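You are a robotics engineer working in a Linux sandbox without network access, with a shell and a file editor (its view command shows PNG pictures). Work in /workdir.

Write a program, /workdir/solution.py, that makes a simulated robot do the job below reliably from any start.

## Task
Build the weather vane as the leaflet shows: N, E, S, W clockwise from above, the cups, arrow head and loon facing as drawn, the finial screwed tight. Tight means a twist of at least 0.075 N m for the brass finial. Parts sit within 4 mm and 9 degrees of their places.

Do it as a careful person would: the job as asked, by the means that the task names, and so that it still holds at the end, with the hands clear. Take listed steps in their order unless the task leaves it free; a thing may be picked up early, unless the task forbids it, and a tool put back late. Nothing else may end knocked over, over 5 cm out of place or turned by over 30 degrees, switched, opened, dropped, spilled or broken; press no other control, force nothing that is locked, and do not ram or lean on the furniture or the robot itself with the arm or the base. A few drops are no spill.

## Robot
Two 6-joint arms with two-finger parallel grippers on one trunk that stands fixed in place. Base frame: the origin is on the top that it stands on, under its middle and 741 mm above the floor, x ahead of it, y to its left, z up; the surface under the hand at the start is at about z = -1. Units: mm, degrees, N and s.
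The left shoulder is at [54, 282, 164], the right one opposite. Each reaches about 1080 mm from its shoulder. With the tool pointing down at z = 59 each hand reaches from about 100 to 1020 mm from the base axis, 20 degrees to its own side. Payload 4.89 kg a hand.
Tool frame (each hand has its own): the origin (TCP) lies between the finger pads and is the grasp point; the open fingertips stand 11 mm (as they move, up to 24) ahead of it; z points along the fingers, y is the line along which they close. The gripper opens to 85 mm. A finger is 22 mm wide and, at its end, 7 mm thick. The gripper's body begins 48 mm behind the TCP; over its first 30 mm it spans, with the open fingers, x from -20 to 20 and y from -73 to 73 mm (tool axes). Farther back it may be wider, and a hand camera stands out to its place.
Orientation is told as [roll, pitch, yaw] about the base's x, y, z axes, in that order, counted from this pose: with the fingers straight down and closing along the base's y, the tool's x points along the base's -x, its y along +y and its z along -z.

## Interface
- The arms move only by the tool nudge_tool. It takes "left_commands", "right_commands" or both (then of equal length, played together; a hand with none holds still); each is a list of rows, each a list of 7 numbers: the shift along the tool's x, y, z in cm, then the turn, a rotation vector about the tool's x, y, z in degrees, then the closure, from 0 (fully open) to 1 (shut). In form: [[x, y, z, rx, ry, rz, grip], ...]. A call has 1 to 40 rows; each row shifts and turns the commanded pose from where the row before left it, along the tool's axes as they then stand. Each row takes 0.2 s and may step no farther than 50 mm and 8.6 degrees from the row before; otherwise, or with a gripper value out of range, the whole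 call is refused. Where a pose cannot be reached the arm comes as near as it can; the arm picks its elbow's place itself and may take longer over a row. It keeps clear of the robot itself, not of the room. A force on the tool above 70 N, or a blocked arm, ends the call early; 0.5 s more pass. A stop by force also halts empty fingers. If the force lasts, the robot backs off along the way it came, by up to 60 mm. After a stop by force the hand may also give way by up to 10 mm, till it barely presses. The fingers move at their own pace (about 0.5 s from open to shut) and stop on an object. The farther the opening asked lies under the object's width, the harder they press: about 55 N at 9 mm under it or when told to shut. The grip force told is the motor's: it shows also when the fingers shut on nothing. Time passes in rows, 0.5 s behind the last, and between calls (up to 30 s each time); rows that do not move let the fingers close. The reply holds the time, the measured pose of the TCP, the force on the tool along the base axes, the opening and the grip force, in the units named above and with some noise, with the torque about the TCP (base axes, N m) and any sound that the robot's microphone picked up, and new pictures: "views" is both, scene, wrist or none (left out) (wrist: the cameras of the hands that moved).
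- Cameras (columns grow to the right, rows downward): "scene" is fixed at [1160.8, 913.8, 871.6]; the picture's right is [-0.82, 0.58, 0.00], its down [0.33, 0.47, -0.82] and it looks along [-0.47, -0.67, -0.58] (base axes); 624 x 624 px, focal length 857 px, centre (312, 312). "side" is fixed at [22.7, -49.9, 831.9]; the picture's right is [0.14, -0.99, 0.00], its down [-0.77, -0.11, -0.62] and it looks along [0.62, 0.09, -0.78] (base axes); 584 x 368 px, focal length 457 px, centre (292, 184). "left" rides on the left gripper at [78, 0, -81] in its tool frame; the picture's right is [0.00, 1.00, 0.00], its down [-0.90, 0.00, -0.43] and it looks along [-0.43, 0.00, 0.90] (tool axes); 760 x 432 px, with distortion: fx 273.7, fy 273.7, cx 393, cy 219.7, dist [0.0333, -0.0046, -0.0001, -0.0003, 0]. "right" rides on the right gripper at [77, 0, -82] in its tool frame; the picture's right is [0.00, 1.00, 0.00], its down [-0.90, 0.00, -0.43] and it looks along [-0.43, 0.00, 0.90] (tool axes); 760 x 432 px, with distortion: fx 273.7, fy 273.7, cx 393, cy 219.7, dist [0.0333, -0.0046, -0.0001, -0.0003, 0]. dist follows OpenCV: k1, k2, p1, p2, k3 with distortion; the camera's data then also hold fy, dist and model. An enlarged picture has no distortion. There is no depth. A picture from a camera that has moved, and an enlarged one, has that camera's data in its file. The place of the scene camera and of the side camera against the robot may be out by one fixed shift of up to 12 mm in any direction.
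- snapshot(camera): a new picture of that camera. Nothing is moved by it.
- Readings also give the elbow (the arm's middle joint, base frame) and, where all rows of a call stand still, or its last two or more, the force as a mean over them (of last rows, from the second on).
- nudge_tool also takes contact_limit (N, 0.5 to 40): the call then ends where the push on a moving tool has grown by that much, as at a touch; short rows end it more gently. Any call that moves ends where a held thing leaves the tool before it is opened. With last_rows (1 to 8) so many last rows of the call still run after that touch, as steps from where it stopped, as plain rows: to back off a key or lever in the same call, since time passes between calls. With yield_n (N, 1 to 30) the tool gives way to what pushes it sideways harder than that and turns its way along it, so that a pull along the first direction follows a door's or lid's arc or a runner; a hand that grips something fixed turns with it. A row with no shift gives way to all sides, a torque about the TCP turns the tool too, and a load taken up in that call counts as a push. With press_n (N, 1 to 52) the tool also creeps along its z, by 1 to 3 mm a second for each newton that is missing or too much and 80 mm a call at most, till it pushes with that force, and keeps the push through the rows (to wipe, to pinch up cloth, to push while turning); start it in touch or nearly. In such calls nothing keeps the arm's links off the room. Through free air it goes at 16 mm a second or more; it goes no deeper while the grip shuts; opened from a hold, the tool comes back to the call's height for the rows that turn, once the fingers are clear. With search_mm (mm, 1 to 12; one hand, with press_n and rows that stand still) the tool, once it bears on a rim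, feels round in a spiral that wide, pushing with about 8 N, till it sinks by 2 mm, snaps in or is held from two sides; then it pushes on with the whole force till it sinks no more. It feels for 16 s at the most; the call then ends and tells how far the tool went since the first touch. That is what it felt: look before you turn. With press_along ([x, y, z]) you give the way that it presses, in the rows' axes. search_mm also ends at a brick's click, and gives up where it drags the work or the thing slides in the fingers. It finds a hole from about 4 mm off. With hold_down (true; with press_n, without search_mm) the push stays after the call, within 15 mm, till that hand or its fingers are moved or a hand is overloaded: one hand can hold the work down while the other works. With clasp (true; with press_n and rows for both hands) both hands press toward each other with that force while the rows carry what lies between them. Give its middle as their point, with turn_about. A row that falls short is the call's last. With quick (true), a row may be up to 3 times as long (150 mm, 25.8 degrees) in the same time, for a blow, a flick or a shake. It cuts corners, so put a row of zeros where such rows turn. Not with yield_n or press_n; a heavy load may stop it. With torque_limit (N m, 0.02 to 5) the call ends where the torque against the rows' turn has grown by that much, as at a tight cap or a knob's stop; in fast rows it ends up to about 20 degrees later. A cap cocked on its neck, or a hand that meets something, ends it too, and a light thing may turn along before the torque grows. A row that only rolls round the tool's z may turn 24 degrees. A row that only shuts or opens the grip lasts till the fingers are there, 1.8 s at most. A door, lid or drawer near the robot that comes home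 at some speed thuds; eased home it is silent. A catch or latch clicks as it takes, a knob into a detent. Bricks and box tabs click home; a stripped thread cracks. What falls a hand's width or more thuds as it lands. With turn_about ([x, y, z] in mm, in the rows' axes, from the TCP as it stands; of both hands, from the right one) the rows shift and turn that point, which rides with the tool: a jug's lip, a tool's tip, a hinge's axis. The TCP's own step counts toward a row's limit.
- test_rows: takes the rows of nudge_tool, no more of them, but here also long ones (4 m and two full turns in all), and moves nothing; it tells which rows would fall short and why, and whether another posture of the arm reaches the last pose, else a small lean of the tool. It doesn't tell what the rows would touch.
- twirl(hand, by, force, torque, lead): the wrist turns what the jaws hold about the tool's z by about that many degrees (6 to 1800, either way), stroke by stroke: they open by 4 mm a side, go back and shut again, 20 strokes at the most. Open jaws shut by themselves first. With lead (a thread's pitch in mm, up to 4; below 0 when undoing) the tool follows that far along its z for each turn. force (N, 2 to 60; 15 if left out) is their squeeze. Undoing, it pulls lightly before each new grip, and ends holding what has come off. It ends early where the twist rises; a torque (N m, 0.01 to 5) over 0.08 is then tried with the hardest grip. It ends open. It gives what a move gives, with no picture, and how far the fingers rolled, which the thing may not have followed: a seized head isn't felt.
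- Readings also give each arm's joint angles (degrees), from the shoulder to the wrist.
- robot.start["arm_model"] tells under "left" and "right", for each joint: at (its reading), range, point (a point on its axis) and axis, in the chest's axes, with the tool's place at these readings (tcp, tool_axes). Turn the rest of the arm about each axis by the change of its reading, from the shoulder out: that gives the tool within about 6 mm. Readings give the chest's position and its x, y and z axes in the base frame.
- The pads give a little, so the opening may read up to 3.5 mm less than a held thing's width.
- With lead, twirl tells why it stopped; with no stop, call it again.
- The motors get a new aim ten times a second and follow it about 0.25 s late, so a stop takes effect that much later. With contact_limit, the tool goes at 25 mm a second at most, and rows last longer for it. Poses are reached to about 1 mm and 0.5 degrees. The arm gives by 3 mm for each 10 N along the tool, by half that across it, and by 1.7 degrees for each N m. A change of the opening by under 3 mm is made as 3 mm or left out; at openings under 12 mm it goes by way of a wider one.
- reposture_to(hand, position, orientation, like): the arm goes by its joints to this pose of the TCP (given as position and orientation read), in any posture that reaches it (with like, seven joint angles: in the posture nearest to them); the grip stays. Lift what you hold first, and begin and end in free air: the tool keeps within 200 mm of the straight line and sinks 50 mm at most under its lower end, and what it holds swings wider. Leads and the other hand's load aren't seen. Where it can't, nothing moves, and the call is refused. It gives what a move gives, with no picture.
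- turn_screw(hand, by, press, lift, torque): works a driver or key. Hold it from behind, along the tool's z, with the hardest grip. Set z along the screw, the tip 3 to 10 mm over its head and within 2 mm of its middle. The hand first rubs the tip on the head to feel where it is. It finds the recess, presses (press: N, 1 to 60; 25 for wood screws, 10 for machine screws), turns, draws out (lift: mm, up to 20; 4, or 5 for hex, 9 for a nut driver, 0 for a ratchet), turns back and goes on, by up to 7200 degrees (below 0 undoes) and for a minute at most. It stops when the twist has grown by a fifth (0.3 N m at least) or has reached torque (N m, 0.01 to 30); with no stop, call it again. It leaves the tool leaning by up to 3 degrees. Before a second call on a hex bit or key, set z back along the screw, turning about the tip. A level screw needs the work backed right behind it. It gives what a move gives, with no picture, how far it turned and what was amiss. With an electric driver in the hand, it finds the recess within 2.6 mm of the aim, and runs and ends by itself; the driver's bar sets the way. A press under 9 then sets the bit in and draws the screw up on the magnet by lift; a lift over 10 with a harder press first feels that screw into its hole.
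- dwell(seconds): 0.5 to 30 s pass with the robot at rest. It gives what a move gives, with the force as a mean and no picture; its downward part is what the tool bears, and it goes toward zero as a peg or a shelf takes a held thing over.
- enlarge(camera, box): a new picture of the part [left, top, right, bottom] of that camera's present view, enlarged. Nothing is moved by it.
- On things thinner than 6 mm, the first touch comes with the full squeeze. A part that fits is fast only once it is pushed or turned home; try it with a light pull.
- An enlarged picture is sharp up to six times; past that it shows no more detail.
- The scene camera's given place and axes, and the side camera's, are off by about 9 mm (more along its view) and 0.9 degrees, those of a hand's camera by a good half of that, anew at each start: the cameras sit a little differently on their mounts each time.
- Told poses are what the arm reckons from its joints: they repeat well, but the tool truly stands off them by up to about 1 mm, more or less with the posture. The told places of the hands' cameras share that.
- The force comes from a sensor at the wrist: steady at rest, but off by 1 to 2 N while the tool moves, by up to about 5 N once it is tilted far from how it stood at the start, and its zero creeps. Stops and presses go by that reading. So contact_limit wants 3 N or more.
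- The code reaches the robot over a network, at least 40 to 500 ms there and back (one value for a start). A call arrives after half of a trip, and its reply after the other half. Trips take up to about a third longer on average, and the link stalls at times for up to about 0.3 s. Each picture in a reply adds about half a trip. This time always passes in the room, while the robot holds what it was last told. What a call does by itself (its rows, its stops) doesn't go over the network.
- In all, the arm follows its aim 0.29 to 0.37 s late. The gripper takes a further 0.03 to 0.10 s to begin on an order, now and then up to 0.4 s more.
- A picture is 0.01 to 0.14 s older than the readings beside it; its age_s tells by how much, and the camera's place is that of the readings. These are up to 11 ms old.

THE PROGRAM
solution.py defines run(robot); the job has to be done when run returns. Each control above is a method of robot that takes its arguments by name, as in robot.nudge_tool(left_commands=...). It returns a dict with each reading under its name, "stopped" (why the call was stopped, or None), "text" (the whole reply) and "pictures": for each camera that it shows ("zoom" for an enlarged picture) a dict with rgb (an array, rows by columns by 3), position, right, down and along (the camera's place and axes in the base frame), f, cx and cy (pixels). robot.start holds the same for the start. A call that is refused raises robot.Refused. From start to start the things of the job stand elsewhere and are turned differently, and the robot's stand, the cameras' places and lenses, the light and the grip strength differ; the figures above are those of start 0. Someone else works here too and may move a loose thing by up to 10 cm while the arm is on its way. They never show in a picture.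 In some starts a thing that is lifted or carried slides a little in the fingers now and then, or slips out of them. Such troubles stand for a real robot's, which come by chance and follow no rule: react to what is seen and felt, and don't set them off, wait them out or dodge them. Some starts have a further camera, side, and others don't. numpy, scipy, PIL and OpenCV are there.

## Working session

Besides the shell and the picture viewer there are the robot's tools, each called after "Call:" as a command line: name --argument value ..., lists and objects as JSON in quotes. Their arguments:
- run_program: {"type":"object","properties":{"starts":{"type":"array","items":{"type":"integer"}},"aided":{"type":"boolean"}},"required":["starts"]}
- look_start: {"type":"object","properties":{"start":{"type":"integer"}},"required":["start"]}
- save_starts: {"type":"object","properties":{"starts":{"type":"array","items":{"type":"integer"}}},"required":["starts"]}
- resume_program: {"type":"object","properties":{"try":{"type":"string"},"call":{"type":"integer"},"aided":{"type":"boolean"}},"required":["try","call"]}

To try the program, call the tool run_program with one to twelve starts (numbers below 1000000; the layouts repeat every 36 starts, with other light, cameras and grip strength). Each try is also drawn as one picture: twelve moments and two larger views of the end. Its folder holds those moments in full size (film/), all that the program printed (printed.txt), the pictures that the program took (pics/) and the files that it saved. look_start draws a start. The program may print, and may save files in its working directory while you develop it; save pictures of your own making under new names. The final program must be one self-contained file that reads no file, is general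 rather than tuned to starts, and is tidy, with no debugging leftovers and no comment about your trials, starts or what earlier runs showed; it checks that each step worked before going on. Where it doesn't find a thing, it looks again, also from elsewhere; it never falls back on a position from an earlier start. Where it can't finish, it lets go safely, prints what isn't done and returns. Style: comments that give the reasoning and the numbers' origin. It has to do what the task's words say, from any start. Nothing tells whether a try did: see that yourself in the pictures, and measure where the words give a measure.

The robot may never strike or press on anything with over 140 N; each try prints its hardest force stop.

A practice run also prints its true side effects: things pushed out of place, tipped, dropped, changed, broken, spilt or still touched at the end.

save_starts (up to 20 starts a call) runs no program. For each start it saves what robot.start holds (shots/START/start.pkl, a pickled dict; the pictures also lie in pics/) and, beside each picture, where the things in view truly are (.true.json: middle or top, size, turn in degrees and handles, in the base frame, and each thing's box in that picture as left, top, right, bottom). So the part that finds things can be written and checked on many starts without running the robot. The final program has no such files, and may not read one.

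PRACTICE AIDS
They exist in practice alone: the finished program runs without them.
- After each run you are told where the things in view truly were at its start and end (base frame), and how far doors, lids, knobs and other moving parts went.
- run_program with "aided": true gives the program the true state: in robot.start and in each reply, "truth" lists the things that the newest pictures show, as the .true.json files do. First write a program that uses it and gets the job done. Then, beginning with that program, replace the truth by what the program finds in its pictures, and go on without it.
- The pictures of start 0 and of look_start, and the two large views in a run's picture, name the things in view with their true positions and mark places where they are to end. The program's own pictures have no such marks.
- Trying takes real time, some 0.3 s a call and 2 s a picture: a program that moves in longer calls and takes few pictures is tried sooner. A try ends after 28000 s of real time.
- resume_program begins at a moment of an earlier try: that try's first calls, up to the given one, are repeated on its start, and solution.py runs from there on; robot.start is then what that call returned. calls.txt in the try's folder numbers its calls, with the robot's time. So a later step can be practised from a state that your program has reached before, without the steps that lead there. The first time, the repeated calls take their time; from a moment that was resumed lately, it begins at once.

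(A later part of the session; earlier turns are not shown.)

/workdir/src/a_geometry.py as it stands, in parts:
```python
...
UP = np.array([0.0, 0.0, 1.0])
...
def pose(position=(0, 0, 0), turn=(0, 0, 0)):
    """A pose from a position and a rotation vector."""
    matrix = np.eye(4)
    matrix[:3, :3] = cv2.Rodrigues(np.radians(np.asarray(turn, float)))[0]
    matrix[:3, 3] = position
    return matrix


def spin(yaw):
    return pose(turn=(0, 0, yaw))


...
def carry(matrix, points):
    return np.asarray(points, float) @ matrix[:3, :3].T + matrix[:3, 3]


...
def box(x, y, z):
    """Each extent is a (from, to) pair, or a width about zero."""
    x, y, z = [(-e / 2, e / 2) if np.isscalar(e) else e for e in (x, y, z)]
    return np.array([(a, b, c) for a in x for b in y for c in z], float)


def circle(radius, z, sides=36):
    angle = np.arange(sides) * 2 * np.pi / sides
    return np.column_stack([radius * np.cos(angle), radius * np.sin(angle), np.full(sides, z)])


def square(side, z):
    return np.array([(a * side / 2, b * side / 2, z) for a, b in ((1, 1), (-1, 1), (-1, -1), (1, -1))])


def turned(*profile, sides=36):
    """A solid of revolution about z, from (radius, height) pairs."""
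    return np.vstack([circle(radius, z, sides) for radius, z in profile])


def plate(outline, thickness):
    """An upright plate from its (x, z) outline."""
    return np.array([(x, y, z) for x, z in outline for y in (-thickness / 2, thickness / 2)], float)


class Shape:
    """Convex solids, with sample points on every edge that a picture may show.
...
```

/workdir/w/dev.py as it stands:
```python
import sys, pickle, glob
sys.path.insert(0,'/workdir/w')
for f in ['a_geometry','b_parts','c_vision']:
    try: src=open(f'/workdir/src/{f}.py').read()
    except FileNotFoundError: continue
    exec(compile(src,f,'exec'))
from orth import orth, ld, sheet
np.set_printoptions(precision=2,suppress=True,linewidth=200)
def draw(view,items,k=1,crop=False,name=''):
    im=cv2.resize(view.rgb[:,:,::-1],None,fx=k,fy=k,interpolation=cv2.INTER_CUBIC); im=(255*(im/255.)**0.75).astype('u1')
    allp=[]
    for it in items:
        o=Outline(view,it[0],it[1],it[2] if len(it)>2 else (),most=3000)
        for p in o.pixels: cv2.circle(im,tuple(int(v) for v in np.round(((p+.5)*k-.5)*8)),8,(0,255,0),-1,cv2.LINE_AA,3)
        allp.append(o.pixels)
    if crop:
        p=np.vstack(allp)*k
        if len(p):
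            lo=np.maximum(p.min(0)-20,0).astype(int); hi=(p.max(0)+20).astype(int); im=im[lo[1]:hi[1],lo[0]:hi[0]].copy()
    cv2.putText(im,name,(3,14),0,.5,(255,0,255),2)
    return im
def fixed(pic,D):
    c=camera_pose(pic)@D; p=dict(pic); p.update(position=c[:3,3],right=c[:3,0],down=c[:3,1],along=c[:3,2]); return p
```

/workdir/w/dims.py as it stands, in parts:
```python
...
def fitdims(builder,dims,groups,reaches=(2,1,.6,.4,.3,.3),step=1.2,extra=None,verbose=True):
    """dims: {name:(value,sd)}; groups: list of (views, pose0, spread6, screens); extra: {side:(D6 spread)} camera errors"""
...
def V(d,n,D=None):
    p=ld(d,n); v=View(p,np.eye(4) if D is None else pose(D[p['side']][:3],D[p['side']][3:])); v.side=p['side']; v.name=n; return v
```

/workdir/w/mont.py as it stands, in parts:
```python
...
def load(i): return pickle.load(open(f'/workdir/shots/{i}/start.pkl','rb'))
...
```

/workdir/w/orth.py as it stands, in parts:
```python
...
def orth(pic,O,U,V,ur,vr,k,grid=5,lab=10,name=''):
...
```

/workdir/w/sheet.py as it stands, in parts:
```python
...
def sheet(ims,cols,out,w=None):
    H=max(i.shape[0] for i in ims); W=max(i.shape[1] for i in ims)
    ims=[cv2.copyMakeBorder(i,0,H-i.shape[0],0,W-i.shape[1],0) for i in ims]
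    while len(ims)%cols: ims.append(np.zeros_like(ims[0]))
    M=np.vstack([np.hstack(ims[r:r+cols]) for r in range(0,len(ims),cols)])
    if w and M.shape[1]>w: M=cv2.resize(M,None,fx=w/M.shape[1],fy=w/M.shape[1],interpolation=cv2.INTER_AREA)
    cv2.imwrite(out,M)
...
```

View /workdir/w/o.png

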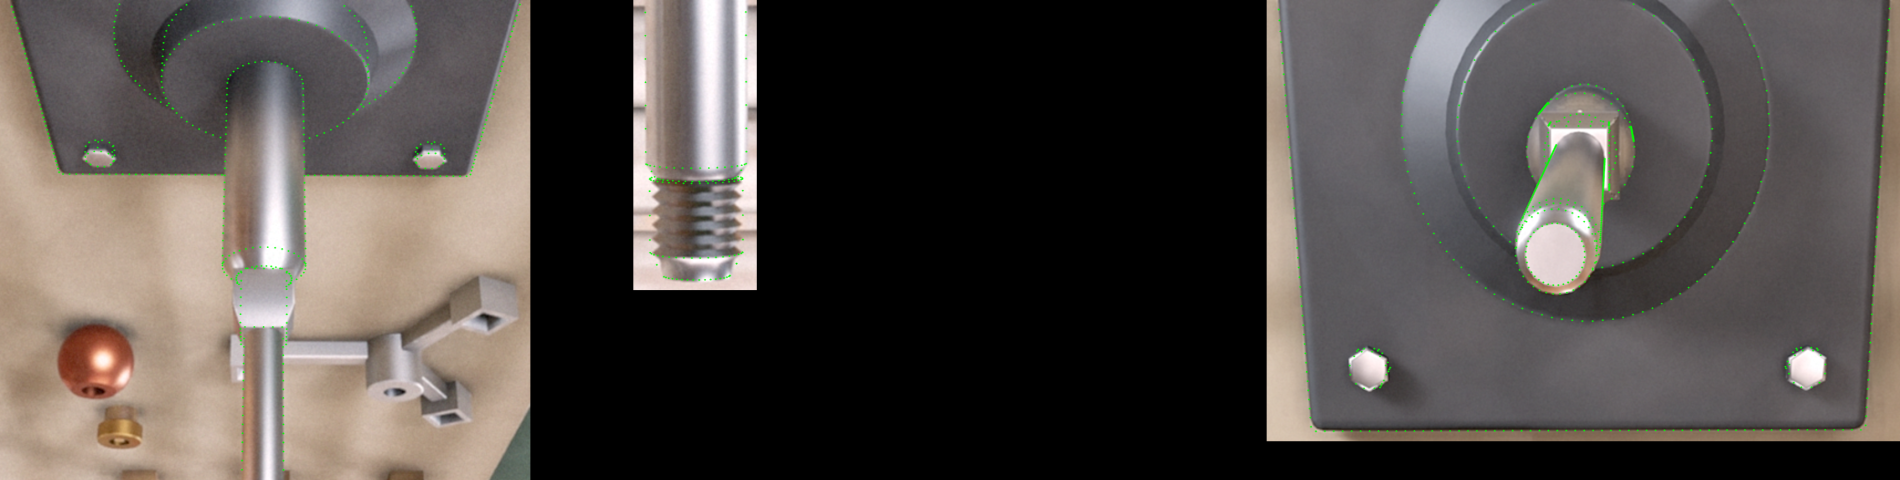

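```bash
cd /workdir/w; cat > m5.py <<'E'
from dims import *
D=pickle.load(open('D18.pkl','rb'))
def F(d,n):
    p=ld(d,n); e=D[p['side']]; return fixed(p,pose(e[:3],e[3:]))
z0=5.2; d='006_start18'
I=[orth(F(d,'mast_low'),[501.8,61,z0],[1,0,0],[0,0,1],(-18,18),(45,100),12,2.5,5,'mast'),
   orth(F(d,'mast_low'),[501.8,61-6.2,z0],[1,0,0],[0,0,1],(-18,18),(45,100),12,2.5,5,'mast front'),
   orth(F(d,'side_rotor'),[463,263,z0],[0,1,0],[0,0,1],(-70,70),(-30,60),7,5,10,'rotor')]
sheet(I[:2],2,'o1.png'); cv2.imwrite('o2.png',I[2])
I=[orth(F('005_start18','top_crosshub'),[463,-132,z0+13.5],[.7071,.7071,0],[-.7071,.7071,0],(-20,20),(-20,20),14,1,5,'crosshub'),
orth(F('005_start18','top_bar'),[656,60+85,z0+13.5],[0,1,0],[-1,0,0],(-14,14),(-14,14),20,1,5,'bar socket'),
orth(F(d,'side2_bar'),[656,60,z0],[1,0,0],[0,0,1],(-30,30),(-40,50),7,5,10,'bar')]
sheet(I,3,'o3.png')
a=cv2.imread('o1.png'); b=cv2.imread('o2.png'); b=cv2.copyMakeBorder(b,0,a.shape[0]-b.shape[0],0,0,0)
sheet([np.hstack([a,b]),cv2.imread('o3.png')],1,'o.png')
E
python3 m5.py
```

```text
(no output)
```

View /workdir/w/o.png

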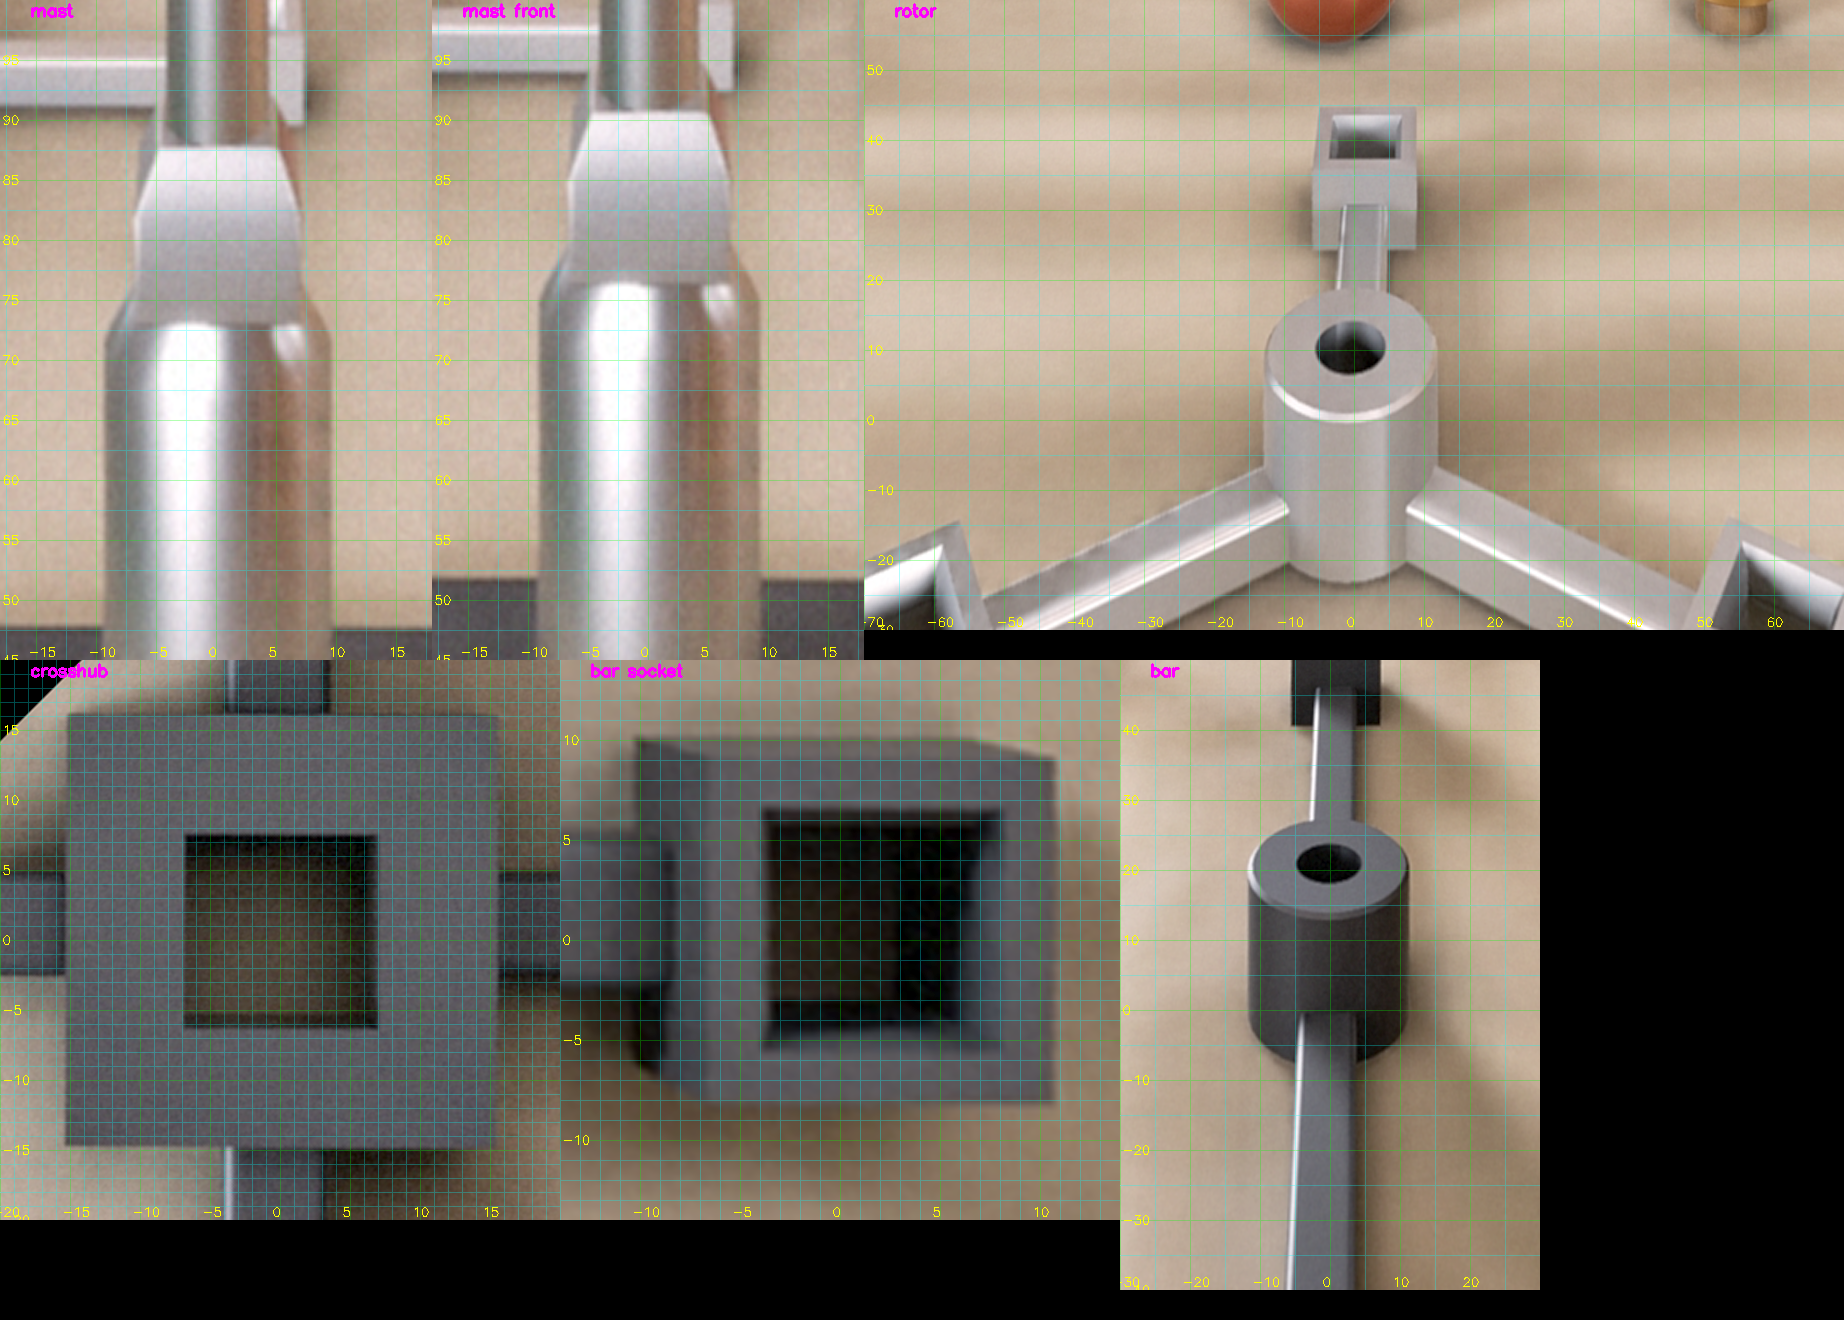

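```bash
cd /workdir/w; cat > m6.py <<'E'
from dims import *
D=pickle.load(open('D18.pkl','rb')); z0=5.2; A='005_start18'; B='006_start18'; Y=89.75
def VV(*l): return [V(a,b,D) for a,b in l]
sp=[1.5,1.5,.15,.05,.05,1]; spr=[1.5,1.5,.15,.05,.05,.01]
I=[]
def do(name,builder,dm,views,T,sp,scr=(),reaches=(2.5,1.5,1,.6,.4,.3,.3)):
    print(name); sh,P,_=fitdims(builder,dm,[(views,T,sp,scr)],reaches=reaches)
    for v in views[:2]:
        im=draw(v,[(sh,P[0],scr)],1.5,True,name); k=min(380/im.shape[0],380/im.shape[1]); I.append(cv2.resize(im,None,fx=k,fy=k,interpolation=cv2.INTER_AREA))
    return sh,P[0]
def skirt(R,h0,rn,zn,top,rb): return [turned((R,0),(R,h0),(rn+.01,zn)),turned((rn,zn),(rn,top))],[(circle(rb,top),UP)]
sl=Shape([turned((10.5,0),(10.5,47.5))])
do('skirt',skirt,dict(R=(27,1),h0=(1.5,.5),rn=(14.5,1),zn=(8,2),top=(19,1),rb=(10,1)),VV((A,'top_skirt'),(B,'side_skirt'),(B,'side_sleeve')),pose([645,-219,z0]),spr,[(sl,pose([573,-200,z0]))])
def ball(R,h,rb):
    a=np.linspace(-1,1,13)*np.arcsin(h/2/R); return [turned(*zip(R*np.cos(a),h/2+R*np.sin(a)))],[(circle(rb,h),UP)]
do('ball',ball,dict(R=(23,1),h=(36.5,1),rb=(10,1)),VV((A,'top_ball'),(B,'side_ball')),pose([645,-133,z0]),spr)
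do('sball',ball,dict(R=(15.5,1),h=(25,1),rb=(4.7,1)),VV((A,'top_sball'),(B,'side_sball'),(B,'mast_low')),pose([570,253,z0]),spr)
def tube(R,h,rb): return [turned((R,0),(R,h-.6),(R-.6,h))],[(circle(rb,h),UP)]
do('sleeve',tube,dict(R=(10.5,1),h=(48,1),rb=(4.7,1)),VV((A,'top_sleeve'),(B,'side_sleeve')),pose([573,-200,z0]),spr)
def ring(R,h,rb,z,rs): return [turned((R,z),(R,z+h-.6),(R-.6,z+h)),turned((rs,0),(rs,z-.001))],[(circle(rb,z+h),UP)]
do('ring',ring,dict(R=(10.5,1),h=(7.7,1),rb=(4.7,1),z=(7.5,.3),rs=(7.5,1)),VV((A,'top_ring'),(B,'side_ring')),pose([571,339,z0]),spr)
def fin(R,h,r1,r2,z2,r3,z3,r4,top): return [turned((R,0),(R,h)),turned((r1,h+.001),(r2,z2)),turned((r2+.001,z2),(r3,z3),(r4,top))],[]
do('finial',fin,dict(R=(11.3,1),h=(15,1),r1=(10.3,1),r2=(3.7,1),z2=(20,2),r3=(6.2,1),z3=(26,2),r4=(1.2,.5),top=(39,2)),VV((A,'top_finial'),(B,'side_finial')),pose([574,-73,z0]),[3,3,.15,.05,.05,.01],reaches=(4,3,2,1.5,1,.6,.4,.3))
def arms(n,L,w,h,m,aw,a0,a1,r0):
    so=[];ri=[]
    for k in range(n):
        S=spin(360/n*k); so+=[carry(S,box((L-w/2,L+w/2),w,(0,h))),carry(S,box((r0,L-w/2),aw,(a0,a1)))]; ri.append((carry(S,square(m,h)+[L,0,0]),UP))
    return so,ri
def cross(H,hh,hb,**k):
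    so,ri=arms(4,r0=H/2,**k); return so+[box(H,H,(0,hh))],ri+[(square(hb,hh),UP)]
def hub(n):
    def f(R,hh,rb,**k):
        so,ri=arms(n,r0=R-1,**k); return so+[turned((R,0),(R,hh-.6),(R-.6,hh))],ri+[(circle(rb,hh),UP)]
    return f
base=dict(w=(17.3,1),h=(13.4,.5),m=(12,1),aw=(7.4,1),a0=(1,1),a1=(9,1.5))
do('cross',cross,dict(H=(30.7,1),hh=(13.4,.5),hb=(13.7,1),L=(77,1),**base),VV((A,'top_cross'),('007_start18','lcal2'),(A,'top_crosshub'),('007_start18','lcal1'),('007_start18','rcal3')),pose([463,-132,z0],[0,0,Y+45]),sp)
do('rotor',hub(3),dict(R=(11.5,1),hh=(21,.5),rb=(4.7,1),L=(57,2),**base),VV((A,'top_rotor'),(B,'mast_low'),(A,'top_rotorhub'),('007_start18','rcal2')),pose([475,263,z0],[0,0,Y-90]),[3,3,.15,.05,.05,1],reaches=(5,4,2.5,1.5,1,.6,.4,.3))
do('bar',hub(2),dict(R=(11.5,1),hh=(21,.5),rb=(4.7,1),L=(86.5,1),**base),VV((A,'top_bar'),(B,'side2_bar')),pose([656,60,z0],[0,0,Y]),sp)
sheet(I,5,'o.png',1900)
E
python3 m6.py
```

```text
skirt
R=26.91(0.04)  h0=1.72(0.11)  rn=14.39(0.03)  zn=8.68(0.10)  top=19.22(0.08)  rb=9.99(0.05)
   pose [ 645.16 -218.86    5.29] [ 0.02  0.03 -0.  ] [0.92, 0.88, 0.88] 
ball
R=23.05(0.03)  h=36.56(0.09)  rb=9.98(0.05)
   pose [ 645.39 -132.36    5.21] [0.   0.02 0.  ] [0.87, 0.92] 
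sball
R=15.27(0.02)  h=24.77(0.09)  rb=4.79(0.06)
   pose [569.57 253.01   5.22] [-0.    0.01 -0.  ] [0.94, 0.92, 0.92] 
sleeve
R=10.57(0.02)  h=47.98(0.16)  rb=4.77(0.05)
   pose [ 573.15 -199.4     5.3 ] [-0.   -0.01  0.  ] [0.91, 0.94] 
ring
R=10.57(0.03)  h=7.17(0.09)  rb=4.80(0.05)  z=7.84(0.15)  rs=7.88(0.13)
   pose [569.66 339.56   5.17] [0. 0. 0.] [0.95, 0.87] 
finial
R=10.09(0.10)  h=12.22(0.15)  r1=10.79(0.06)  r2=4.64(0.19)  z2=16.11(0.23)  r3=6.61(0.06)  z3=21.75(0.17)  r4=0.88(0.13)  top=35.52(0.29)
   pose [581.11 -73.91   5.2 ] [ 0. -0.  0.] [0.53, 0.87] 
cross
H=30.88(0.06)  hh=12.82(0.20)  hb=13.76(0.12)  L=77.03(0.07)  w=17.29(0.08)  h=12.81(0.18)  m=11.74(0.16)  aw=6.21(0.05)  a0=-0.09(0.19)  a1=6.91(0.18)
   pose [ 462.37 -131.4     5.31] [  0.    -0.03 134.76] [0.86, 0.82, 0.9, 0.84, 0.77] 
rotor
R=8.55(0.14)  hh=21.00(0.41)  rb=3.82(0.15)  L=54.84(0.17)  w=14.22(0.28)  h=13.22(0.28)  m=13.89(0.44)  aw=7.59(0.09)  a0=-1.30(0.30)  a1=7.24(0.26)
   pose [468.45 262.95   5.11] [-0.01  0.   -0.5 ] [0.27, 0.29, 0.19, 0.37] 
bar
R=11.49(0.04)  hh=20.86(0.14)  rb=4.60(0.11)  L=86.52(0.12)  w=17.32(0.08)  h=13.30(0.15)  m=11.90(0.18)  aw=7.46(0.10)  a0=0.33(0.70)  a1=8.06(0.48)
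   pose [655.43  60.35   5.29] [ 0.02 -0.   89.7 ] [0.9, 0.92] 
```

View /workdir/w/o.png

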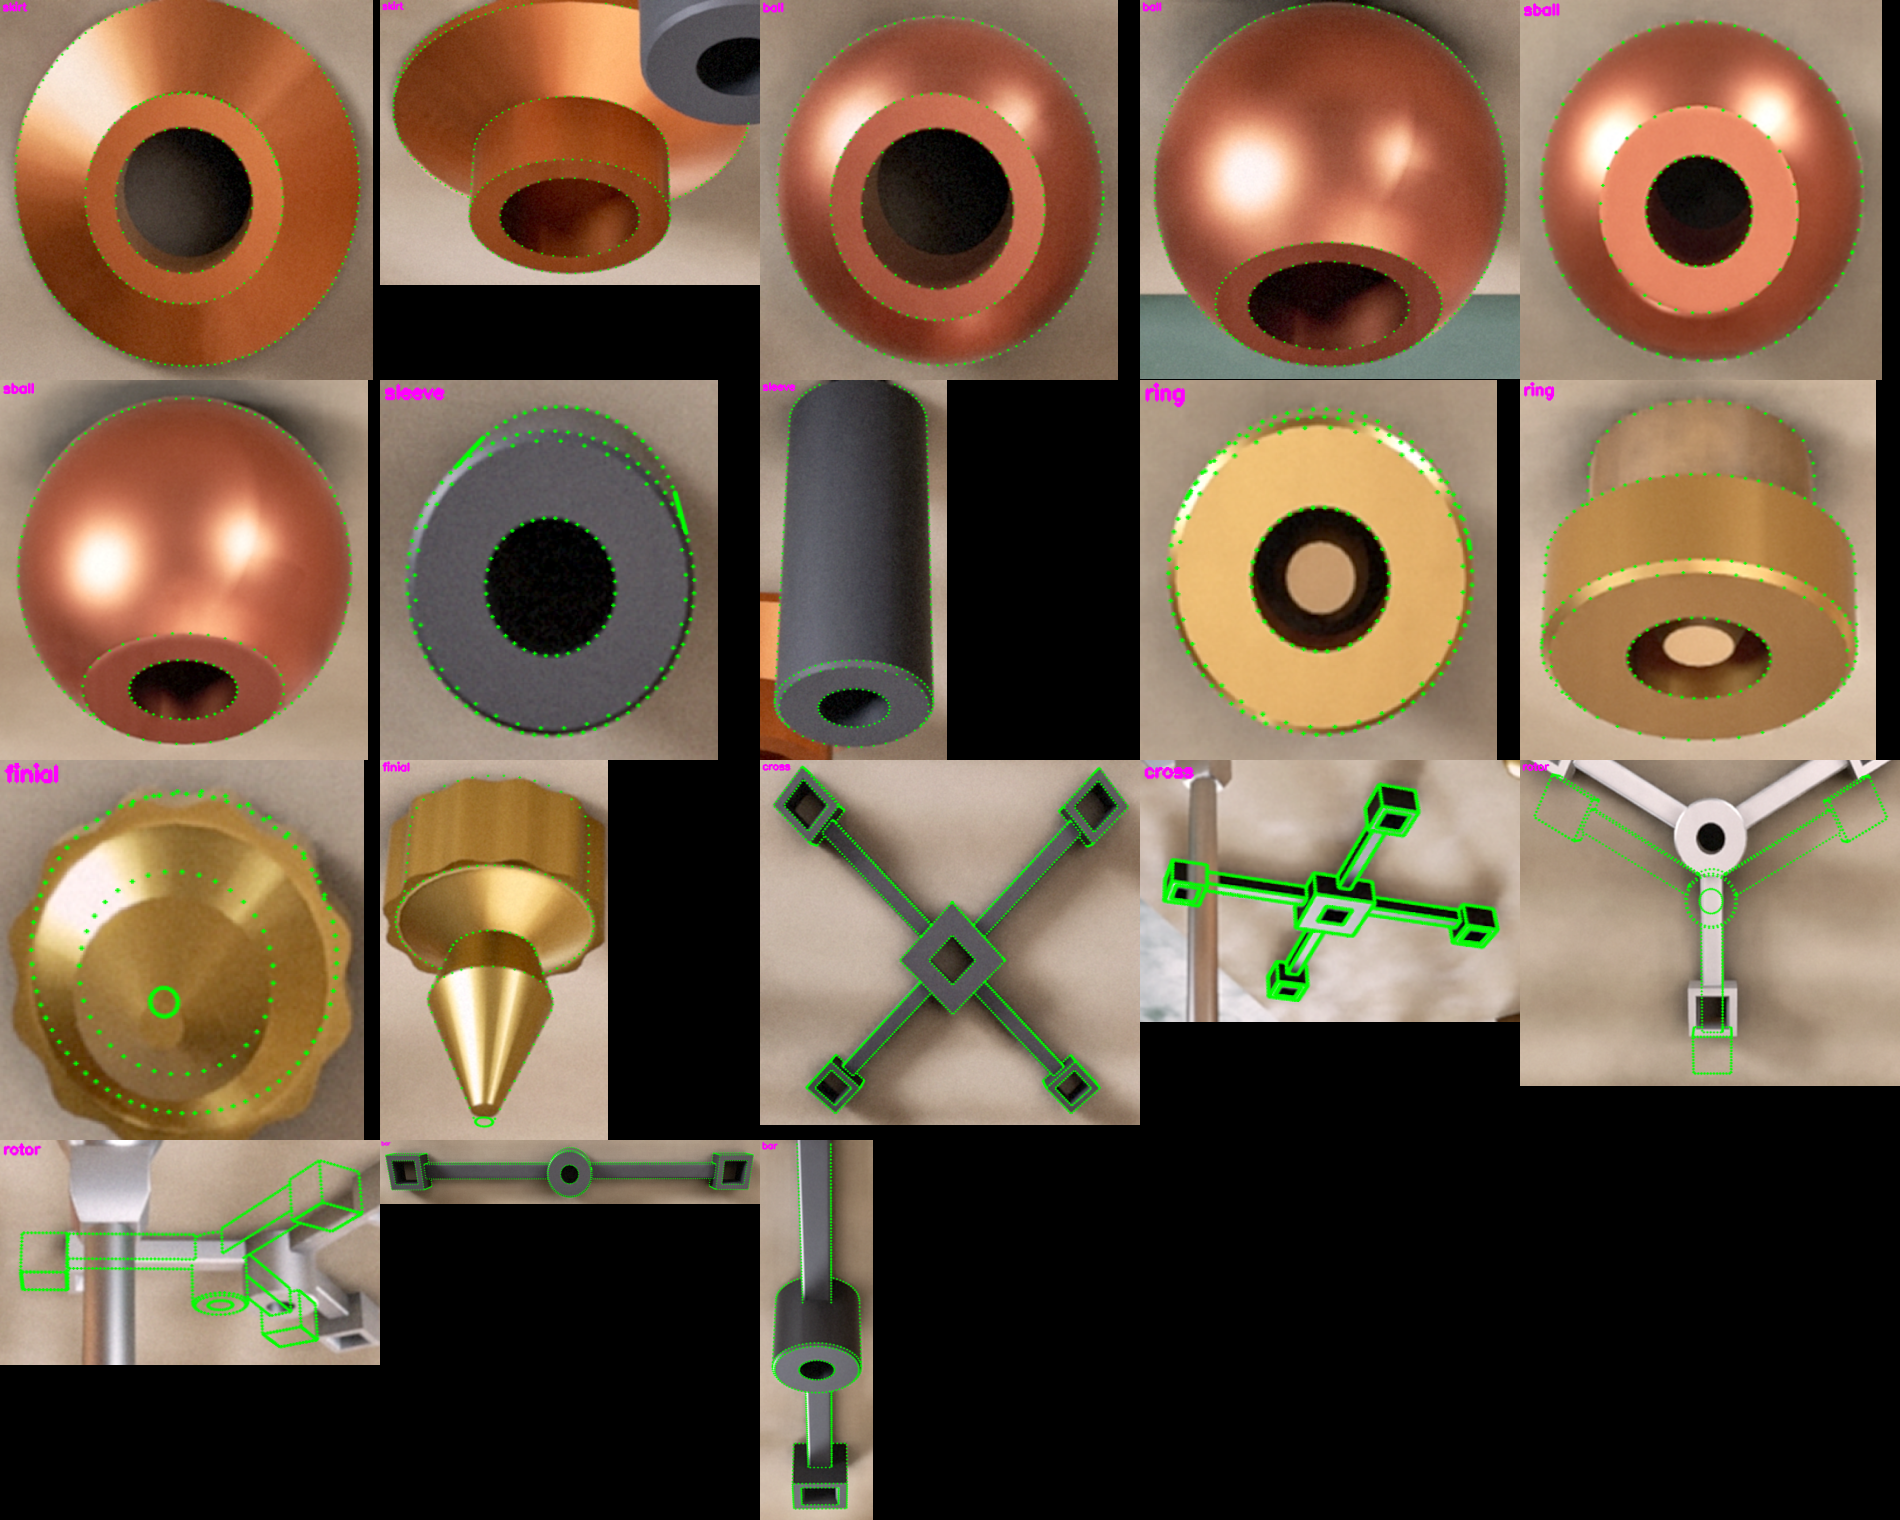

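```bash
cd /workdir/w; cat > m7.py <<'E'
from dims import *
D=pickle.load(open('D18.pkl','rb')); z0=5.2; A='005_start18'; B='006_start18'; Y=89.75; S=0.961
def VV(*l): return [V(a,b,D) for a,b in l]
sp=[1.5,1.5,.15,.05,.05,1]; spr=[1.5,1.5,.15,.05,.05,.01]
I=[]
def sc(b):
    def f(**k):
        so,ri=b(**k); return [np.array(s)*S for s in so],[(np.array(p)*S,n) for p,n in ri]
    return f
def do(name,builder,dm,views,T,sp,scr=(),reaches=(2.5,1.5,1,.6,.4,.3,.3),show=2):
    print(name); sh,P,_=fitdims(sc(builder),dm,[(views,T,sp,scr)],reaches=reaches,step=1)
    for v in views[:show]:
        im=draw(v,[(sh,P[0],scr)],1.5,True,name); k=min(380/im.shape[0],380/im.shape[1]); I.append(cv2.resize(im,None,fx=k,fy=k,interpolation=cv2.INTER_AREA))
    return sh,P[0]
def arms(n,L,w,h,m,aw,a1,r0):
    so=[];ri=[]
    for k in range(n):
        S=spin(360/n*k); so+=[carry(S,box((L-w/2,L+w/2),w,(0,h))),carry(S,box((r0,L-w/2),aw,(0,a1)))]; ri.append((carry(S,square(m,h)+[L,0,0]),UP))
    return so,ri
def hub(n):
    def f(R,hh,rb,**k):
        so,ri=arms(n,r0=R-1,**k); return so+[turned((R,0),(R,hh-.6),(R-.6,hh))],ri+[(circle(rb,hh),UP)]
    return f
base=dict(w=(18,1),h=(14,.5),m=(12.4,1),aw=(7.7,1),a1=(8,1.5))
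do('rotor',hub(3),dict(R=(12,1),hh=(22,.5),rb=(5,1),L=(60,2),**base),VV((A,'top_rotor'),(B,'mast_low'),(A,'top_rotorhub'),('007_start18','rcal2')),pose([448,263,z0],[0,0,Y-90]),[3,3,.15,.05,.05,1],reaches=(5,4,2.5,1.5,1,.6,.4,.3))
def fin(R,h,r1,r2,z2,r3,z3,r4,top): return [turned((R,0),(R,h)),turned((r1,h+.001),(r2,z2)),turned((r2+.001,z2),(r3,z3),(r4,top))],[]
do('finial',fin,dict(R=(12,1),h=(13,1),r1=(11,1),r2=(4.5,1),z2=(17,1),r3=(6.7,1),z3=(23,1),r4=(1,.3),top=(37,1)),VV((A,'top_finial'),(B,'side_finial')),pose([581.9,-73.9,z0]),[1,1,.15,.05,.05,.01],reaches=(1.5,1,.6,.4,.3))
def mount(hw,hh,cw,ch): return [box(hw,hw,(0,hh)),box(cw,cw,(hh+.001,hh+ch))]
md=dict(hw=(19,1),hh=(14,1),cw=(16,1),ch=(4,1))
def stroke(a,b,t,w):
    o=circle(w/2/np.cos(np.pi/8),0,8); o=carry(spin(22.5),o)[:,:2]
    return plate(np.vstack([o+a,o+b]),t)
def letter(lines):
    def f(bw,bt,bh,t,w,hw,hh,cw,ch,**k):
        z=hh+ch; so=mount(hw,hh,cw,ch)+[box(bw,bt,(z+.001,z+bh))]
        for l in lines(**k):
            so+=[stroke(np.array(a)+1e-4*i,np.array(b)+2e-4*i,t,w) for i,(a,b) in enumerate(zip(l,l[1:]))]
        return so,[]
    return f
ld_=dict(bw=(29.5,1),bt=(6.5,1),bh=(4,1),t=(6,1),w=(5.2,.5),z0=(25,1),z1=(52,1),**md)
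do('N',letter(lambda a,z0,z1:[[(-a,z0),(-a,z1),(a,z0),(a,z1)]]),dict(a=(11,1),**ld_),VV((B,'side_N'),(A,'top_N')),pose([500,-310,z0],[0,0,Y]),sp,reaches=(1.5,1,.6,.4,.3))
do('E',letter(lambda a,b,z0,z1:[[(a,z0),(-a,z0),(-a,z1),(a,z1)],[(-a,(z0+z1)/2),(b,(z0+z1)/2)]]),dict(a=(10,1),b=(5.5,1),**ld_),VV((B,'side_E'),(A,'top_E')),pose([654,-311,z0],[0,0,Y]),sp,reaches=(1.5,1,.6,.4,.3))
do('W',letter(lambda a,b,zm,z0,z1:[[(-a,z1),(-b,z0),(0,zm),(b,z0),(a,z1)]]),dict(a=(14,1),b=(7,1),zm=(45,1),**ld_),VV((B,'side_W'),(A,'top_W')),pose([423,-309,z0],[0,0,Y]),sp,reaches=(1.5,1,.6,.4,.3))
do('S',letter(lambda a,b,c,d,e,z0,z1:[[(a,z1),(-b,z1),(-a,z1-c),(-e,(z0+z1)/2+d),(e,(z0+z1)/2-d),(a,z0+c),(b,z0),(-a,z0)]]),dict(a=(10,1),b=(6,1),e=(6,1),c=(7,1),d=(.7,1),**ld_),VV((B,'side_S'),(A,'top_S')),pose([577,-310,z0],[0,0,Y]),sp,reaches=(1.5,1,.6,.4,.3))
def cup(R,Ri,y,zc,**k):
    a=np.radians(np.arange(0,90,12)); M=pose([0,y,zc],[90,0,0])
    return mount(**k)+[carry(M,turned(*zip(R*np.cos(a),R*np.sin(a))))],[(carry(M,circle(Ri,0)),np.array([0,1.,0]))]
do('cup',cup,dict(R=(17,1),Ri=(15.5,1),y=(4.7,1),zc=(37,1),**md),VV((B,'side_cup3'),(B,'side2_cup3'),(A,'top_cup3')),pose([572,435,z0],[0,0,Y]),sp,show=3)
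def arrow(x0,x1,z0,z1,t,sw,**k): return mount(**k)+[plate([(x0,z0),(x0,z1),(x1,(z0+z1)/2)],t),box(sw,t-.4,(18.01,26))],[]
do('arrow',arrow,dict(x0=(-13,2),x1=(38,2),z0=(20,2),z1=(48,2),t=(6,1),sw=(12,1),**md),VV((B,'side_arrow'),(A,'top_arrow')),pose([655,252,z0],[0,0,Y]),[3,3,.15,.05,.05,1],reaches=(4,3,2,1.5,1,.6,.4,.3))
pts=[(-55,32),(-38,19.5),(29,19.5),(37.5,27),(32.5,37.5),(5,45),(-24,43.5),(20,39),(33,37),(32,56),(19.5,57),(18,61),(20.5,68),(28.5,70.5),(57,60.5)]
def loon(t,t2,hw,hh,cw,ch,**k):
    p=[(k[f'x{i}'],k[f'z{i}']) for i in range(len(pts))]
    return mount(hw,hh,cw,ch)+[plate(p[:7],t),plate(p[7:11],t2),plate(np.array(p[9:])+1e-3,t2+.001)],[]
dm=dict(t=(6,1),t2=(5.5,1),**md)
for i,p in enumerate(pts): dm[f'x{i}']=(p[0],1.5); dm[f'z{i}']=(p[1],1.5)
do('loon',loon,dm,VV((B,'side_loon'),(A,'top_loon')),pose([655,377,z0],[0,0,Y]),[3,3,.15,.05,.05,1],reaches=(4,3,2,1.5,1,.6,.4,.3))
sheet(I,5,'o.png',1900)
E
python3 m7.py
```

```text
rotor
R=12.07(0.03)  hh=21.78(0.17)  rb=4.84(0.06)  L=60.12(0.06)  w=18.28(0.07)  h=13.70(0.14)  m=12.38(0.14)  aw=7.84(0.05)  a1=7.41(0.15)
   pose [449.58 263.21   5.36] [ 0.01 -0.02 -0.31] [0.95, 0.73, 0.94, 0.74] 
finial
R=12.57(0.05)  h=11.16(0.12)  r1=11.02(0.04)  r2=4.95(0.19)  z2=15.35(0.21)  r3=6.98(0.04)  z3=21.23(0.14)  r4=0.89(0.12)  top=35.70(0.28)
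   pose [583.03 -74.22   5.25] [-0. -0.  0.] [0.83, 0.91] 
N
a=11.02(0.03)  bw=29.73(0.17)  bt=6.23(0.12)  bh=4.31(0.15)  t=5.80(0.07)  w=5.50(0.05)  z0=26.09(0.31)  z1=51.90(0.29)  hw=18.81(0.09)  hh=14.98(0.32)  cw=16.10(0.08)  ch=3.85(0.14)
   pose [ 500.17 -309.78    5.25] [ 0.02  0.01 89.69] [0.87, 0.83] 
E
a=10.14(0.05)  b=5.70(0.13)  bw=29.79(0.18)  bt=5.88(0.12)  bh=2.75(0.16)  t=6.26(0.06)  w=5.04(0.07)  z0=25.91(0.30)  z1=52.00(0.28)  hw=18.80(0.10)  hh=15.05(0.32)  cw=16.05(0.09)  ch=3.75(0.15)
   pose [ 654.08 -310.19    5.25] [-0.01 -0.04 89.73] [0.86, 0.85] 
W
a=14.33(0.04)  b=7.71(0.06)  zm=45.25(0.29)  bw=29.62(0.24)  bt=6.07(0.11)  bh=2.49(0.17)  t=5.87(0.07)  w=5.44(0.06)  z0=25.94(0.31)  z1=51.79(0.28)  hw=18.83(0.08)  hh=14.83(0.31)  cw=16.08(0.08)  ch=3.79(0.13)
   pose [ 423.17 -309.18    5.25] [ 0.02  0.   89.67] [0.86, 0.81] 
S
a=10.07(0.05)  b=5.91(0.11)  e=6.04(0.14)  c=6.36(0.20)  d=0.51(0.12)  bw=29.92(0.15)  bt=6.01(0.11)  bh=2.42(0.18)  t=5.92(0.07)  w=5.21(0.07)  z0=25.82(0.31)  z1=51.83(0.28)  hw=18.74(0.10)  hh=14.87(0.32)  cw=16.04(0.09)  ch=3.85(0.15)
   pose [ 577.   -309.91    5.24] [ 0.01 -0.   89.68] [0.84, 0.85] 
cup
R=16.97(0.03)  Ri=15.43(0.05)  y=4.00(0.05)  zc=37.43(0.13)  hw=18.83(0.07)  hh=14.46(0.14)  cw=15.97(0.08)  ch=3.90(0.14)
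   pose [570.47 435.61   5.15] [ 0.01  0.   89.7 ] [0.89, 0.91, 0.88] 
arrow
x0=-13.88(0.08)  x1=39.78(0.13)  z0=18.27(0.12)  z1=47.77(0.11)  t=5.94(0.07)  sw=12.08(0.32)  hw=18.79(0.09)  hh=14.05(0.15)  cw=15.74(0.12)  ch=3.65(0.19)
   pose [656.04 252.79   5.14] [ 0.   -0.01 89.75] [0.92, 0.85] 
loon
t=4.90(0.08)  t2=4.81(0.09)  hw=18.79(0.12)  hh=14.28(0.19)  cw=15.69(0.15)  ch=4.12(0.26)  x0=-57.67(0.19)  z0=31.11(0.20)  x1=-39.71(0.42)  z1=18.29(0.20)  x2=29.88(0.50)  z2=18.14(0.20)  x3=38.78(0.18)  z3=26.07(0.36)  x4=33.30(0.64)  z4=36.99(0.52)  x5=5.00(0.70)  z5=44.61(0.19)  x6=-24.69(0.69)  z6=42.99(0.24)  x7=20.94(0.25)  z7=39.06(1.48)  x8=34.51(0.21)  z8=37.01(0.55)  x9=33.15(0.20)  z9=56.87(0.21)  x10=20.26(0.26)  z10=57.46(0.77)  x11=18.16(0.15)  z11=60.92(0.47)  x12=21.03(0.27)  z12=68.73(0.28)  x13=29.68(0.28)  z13=71.68(0.18)  x14=60.66(0.19)  z14=61.87(0.18)
   pose [656.26 377.62   5.16] [ 0.01  0.02 89.6 ] [0.94, 0.91] 
```

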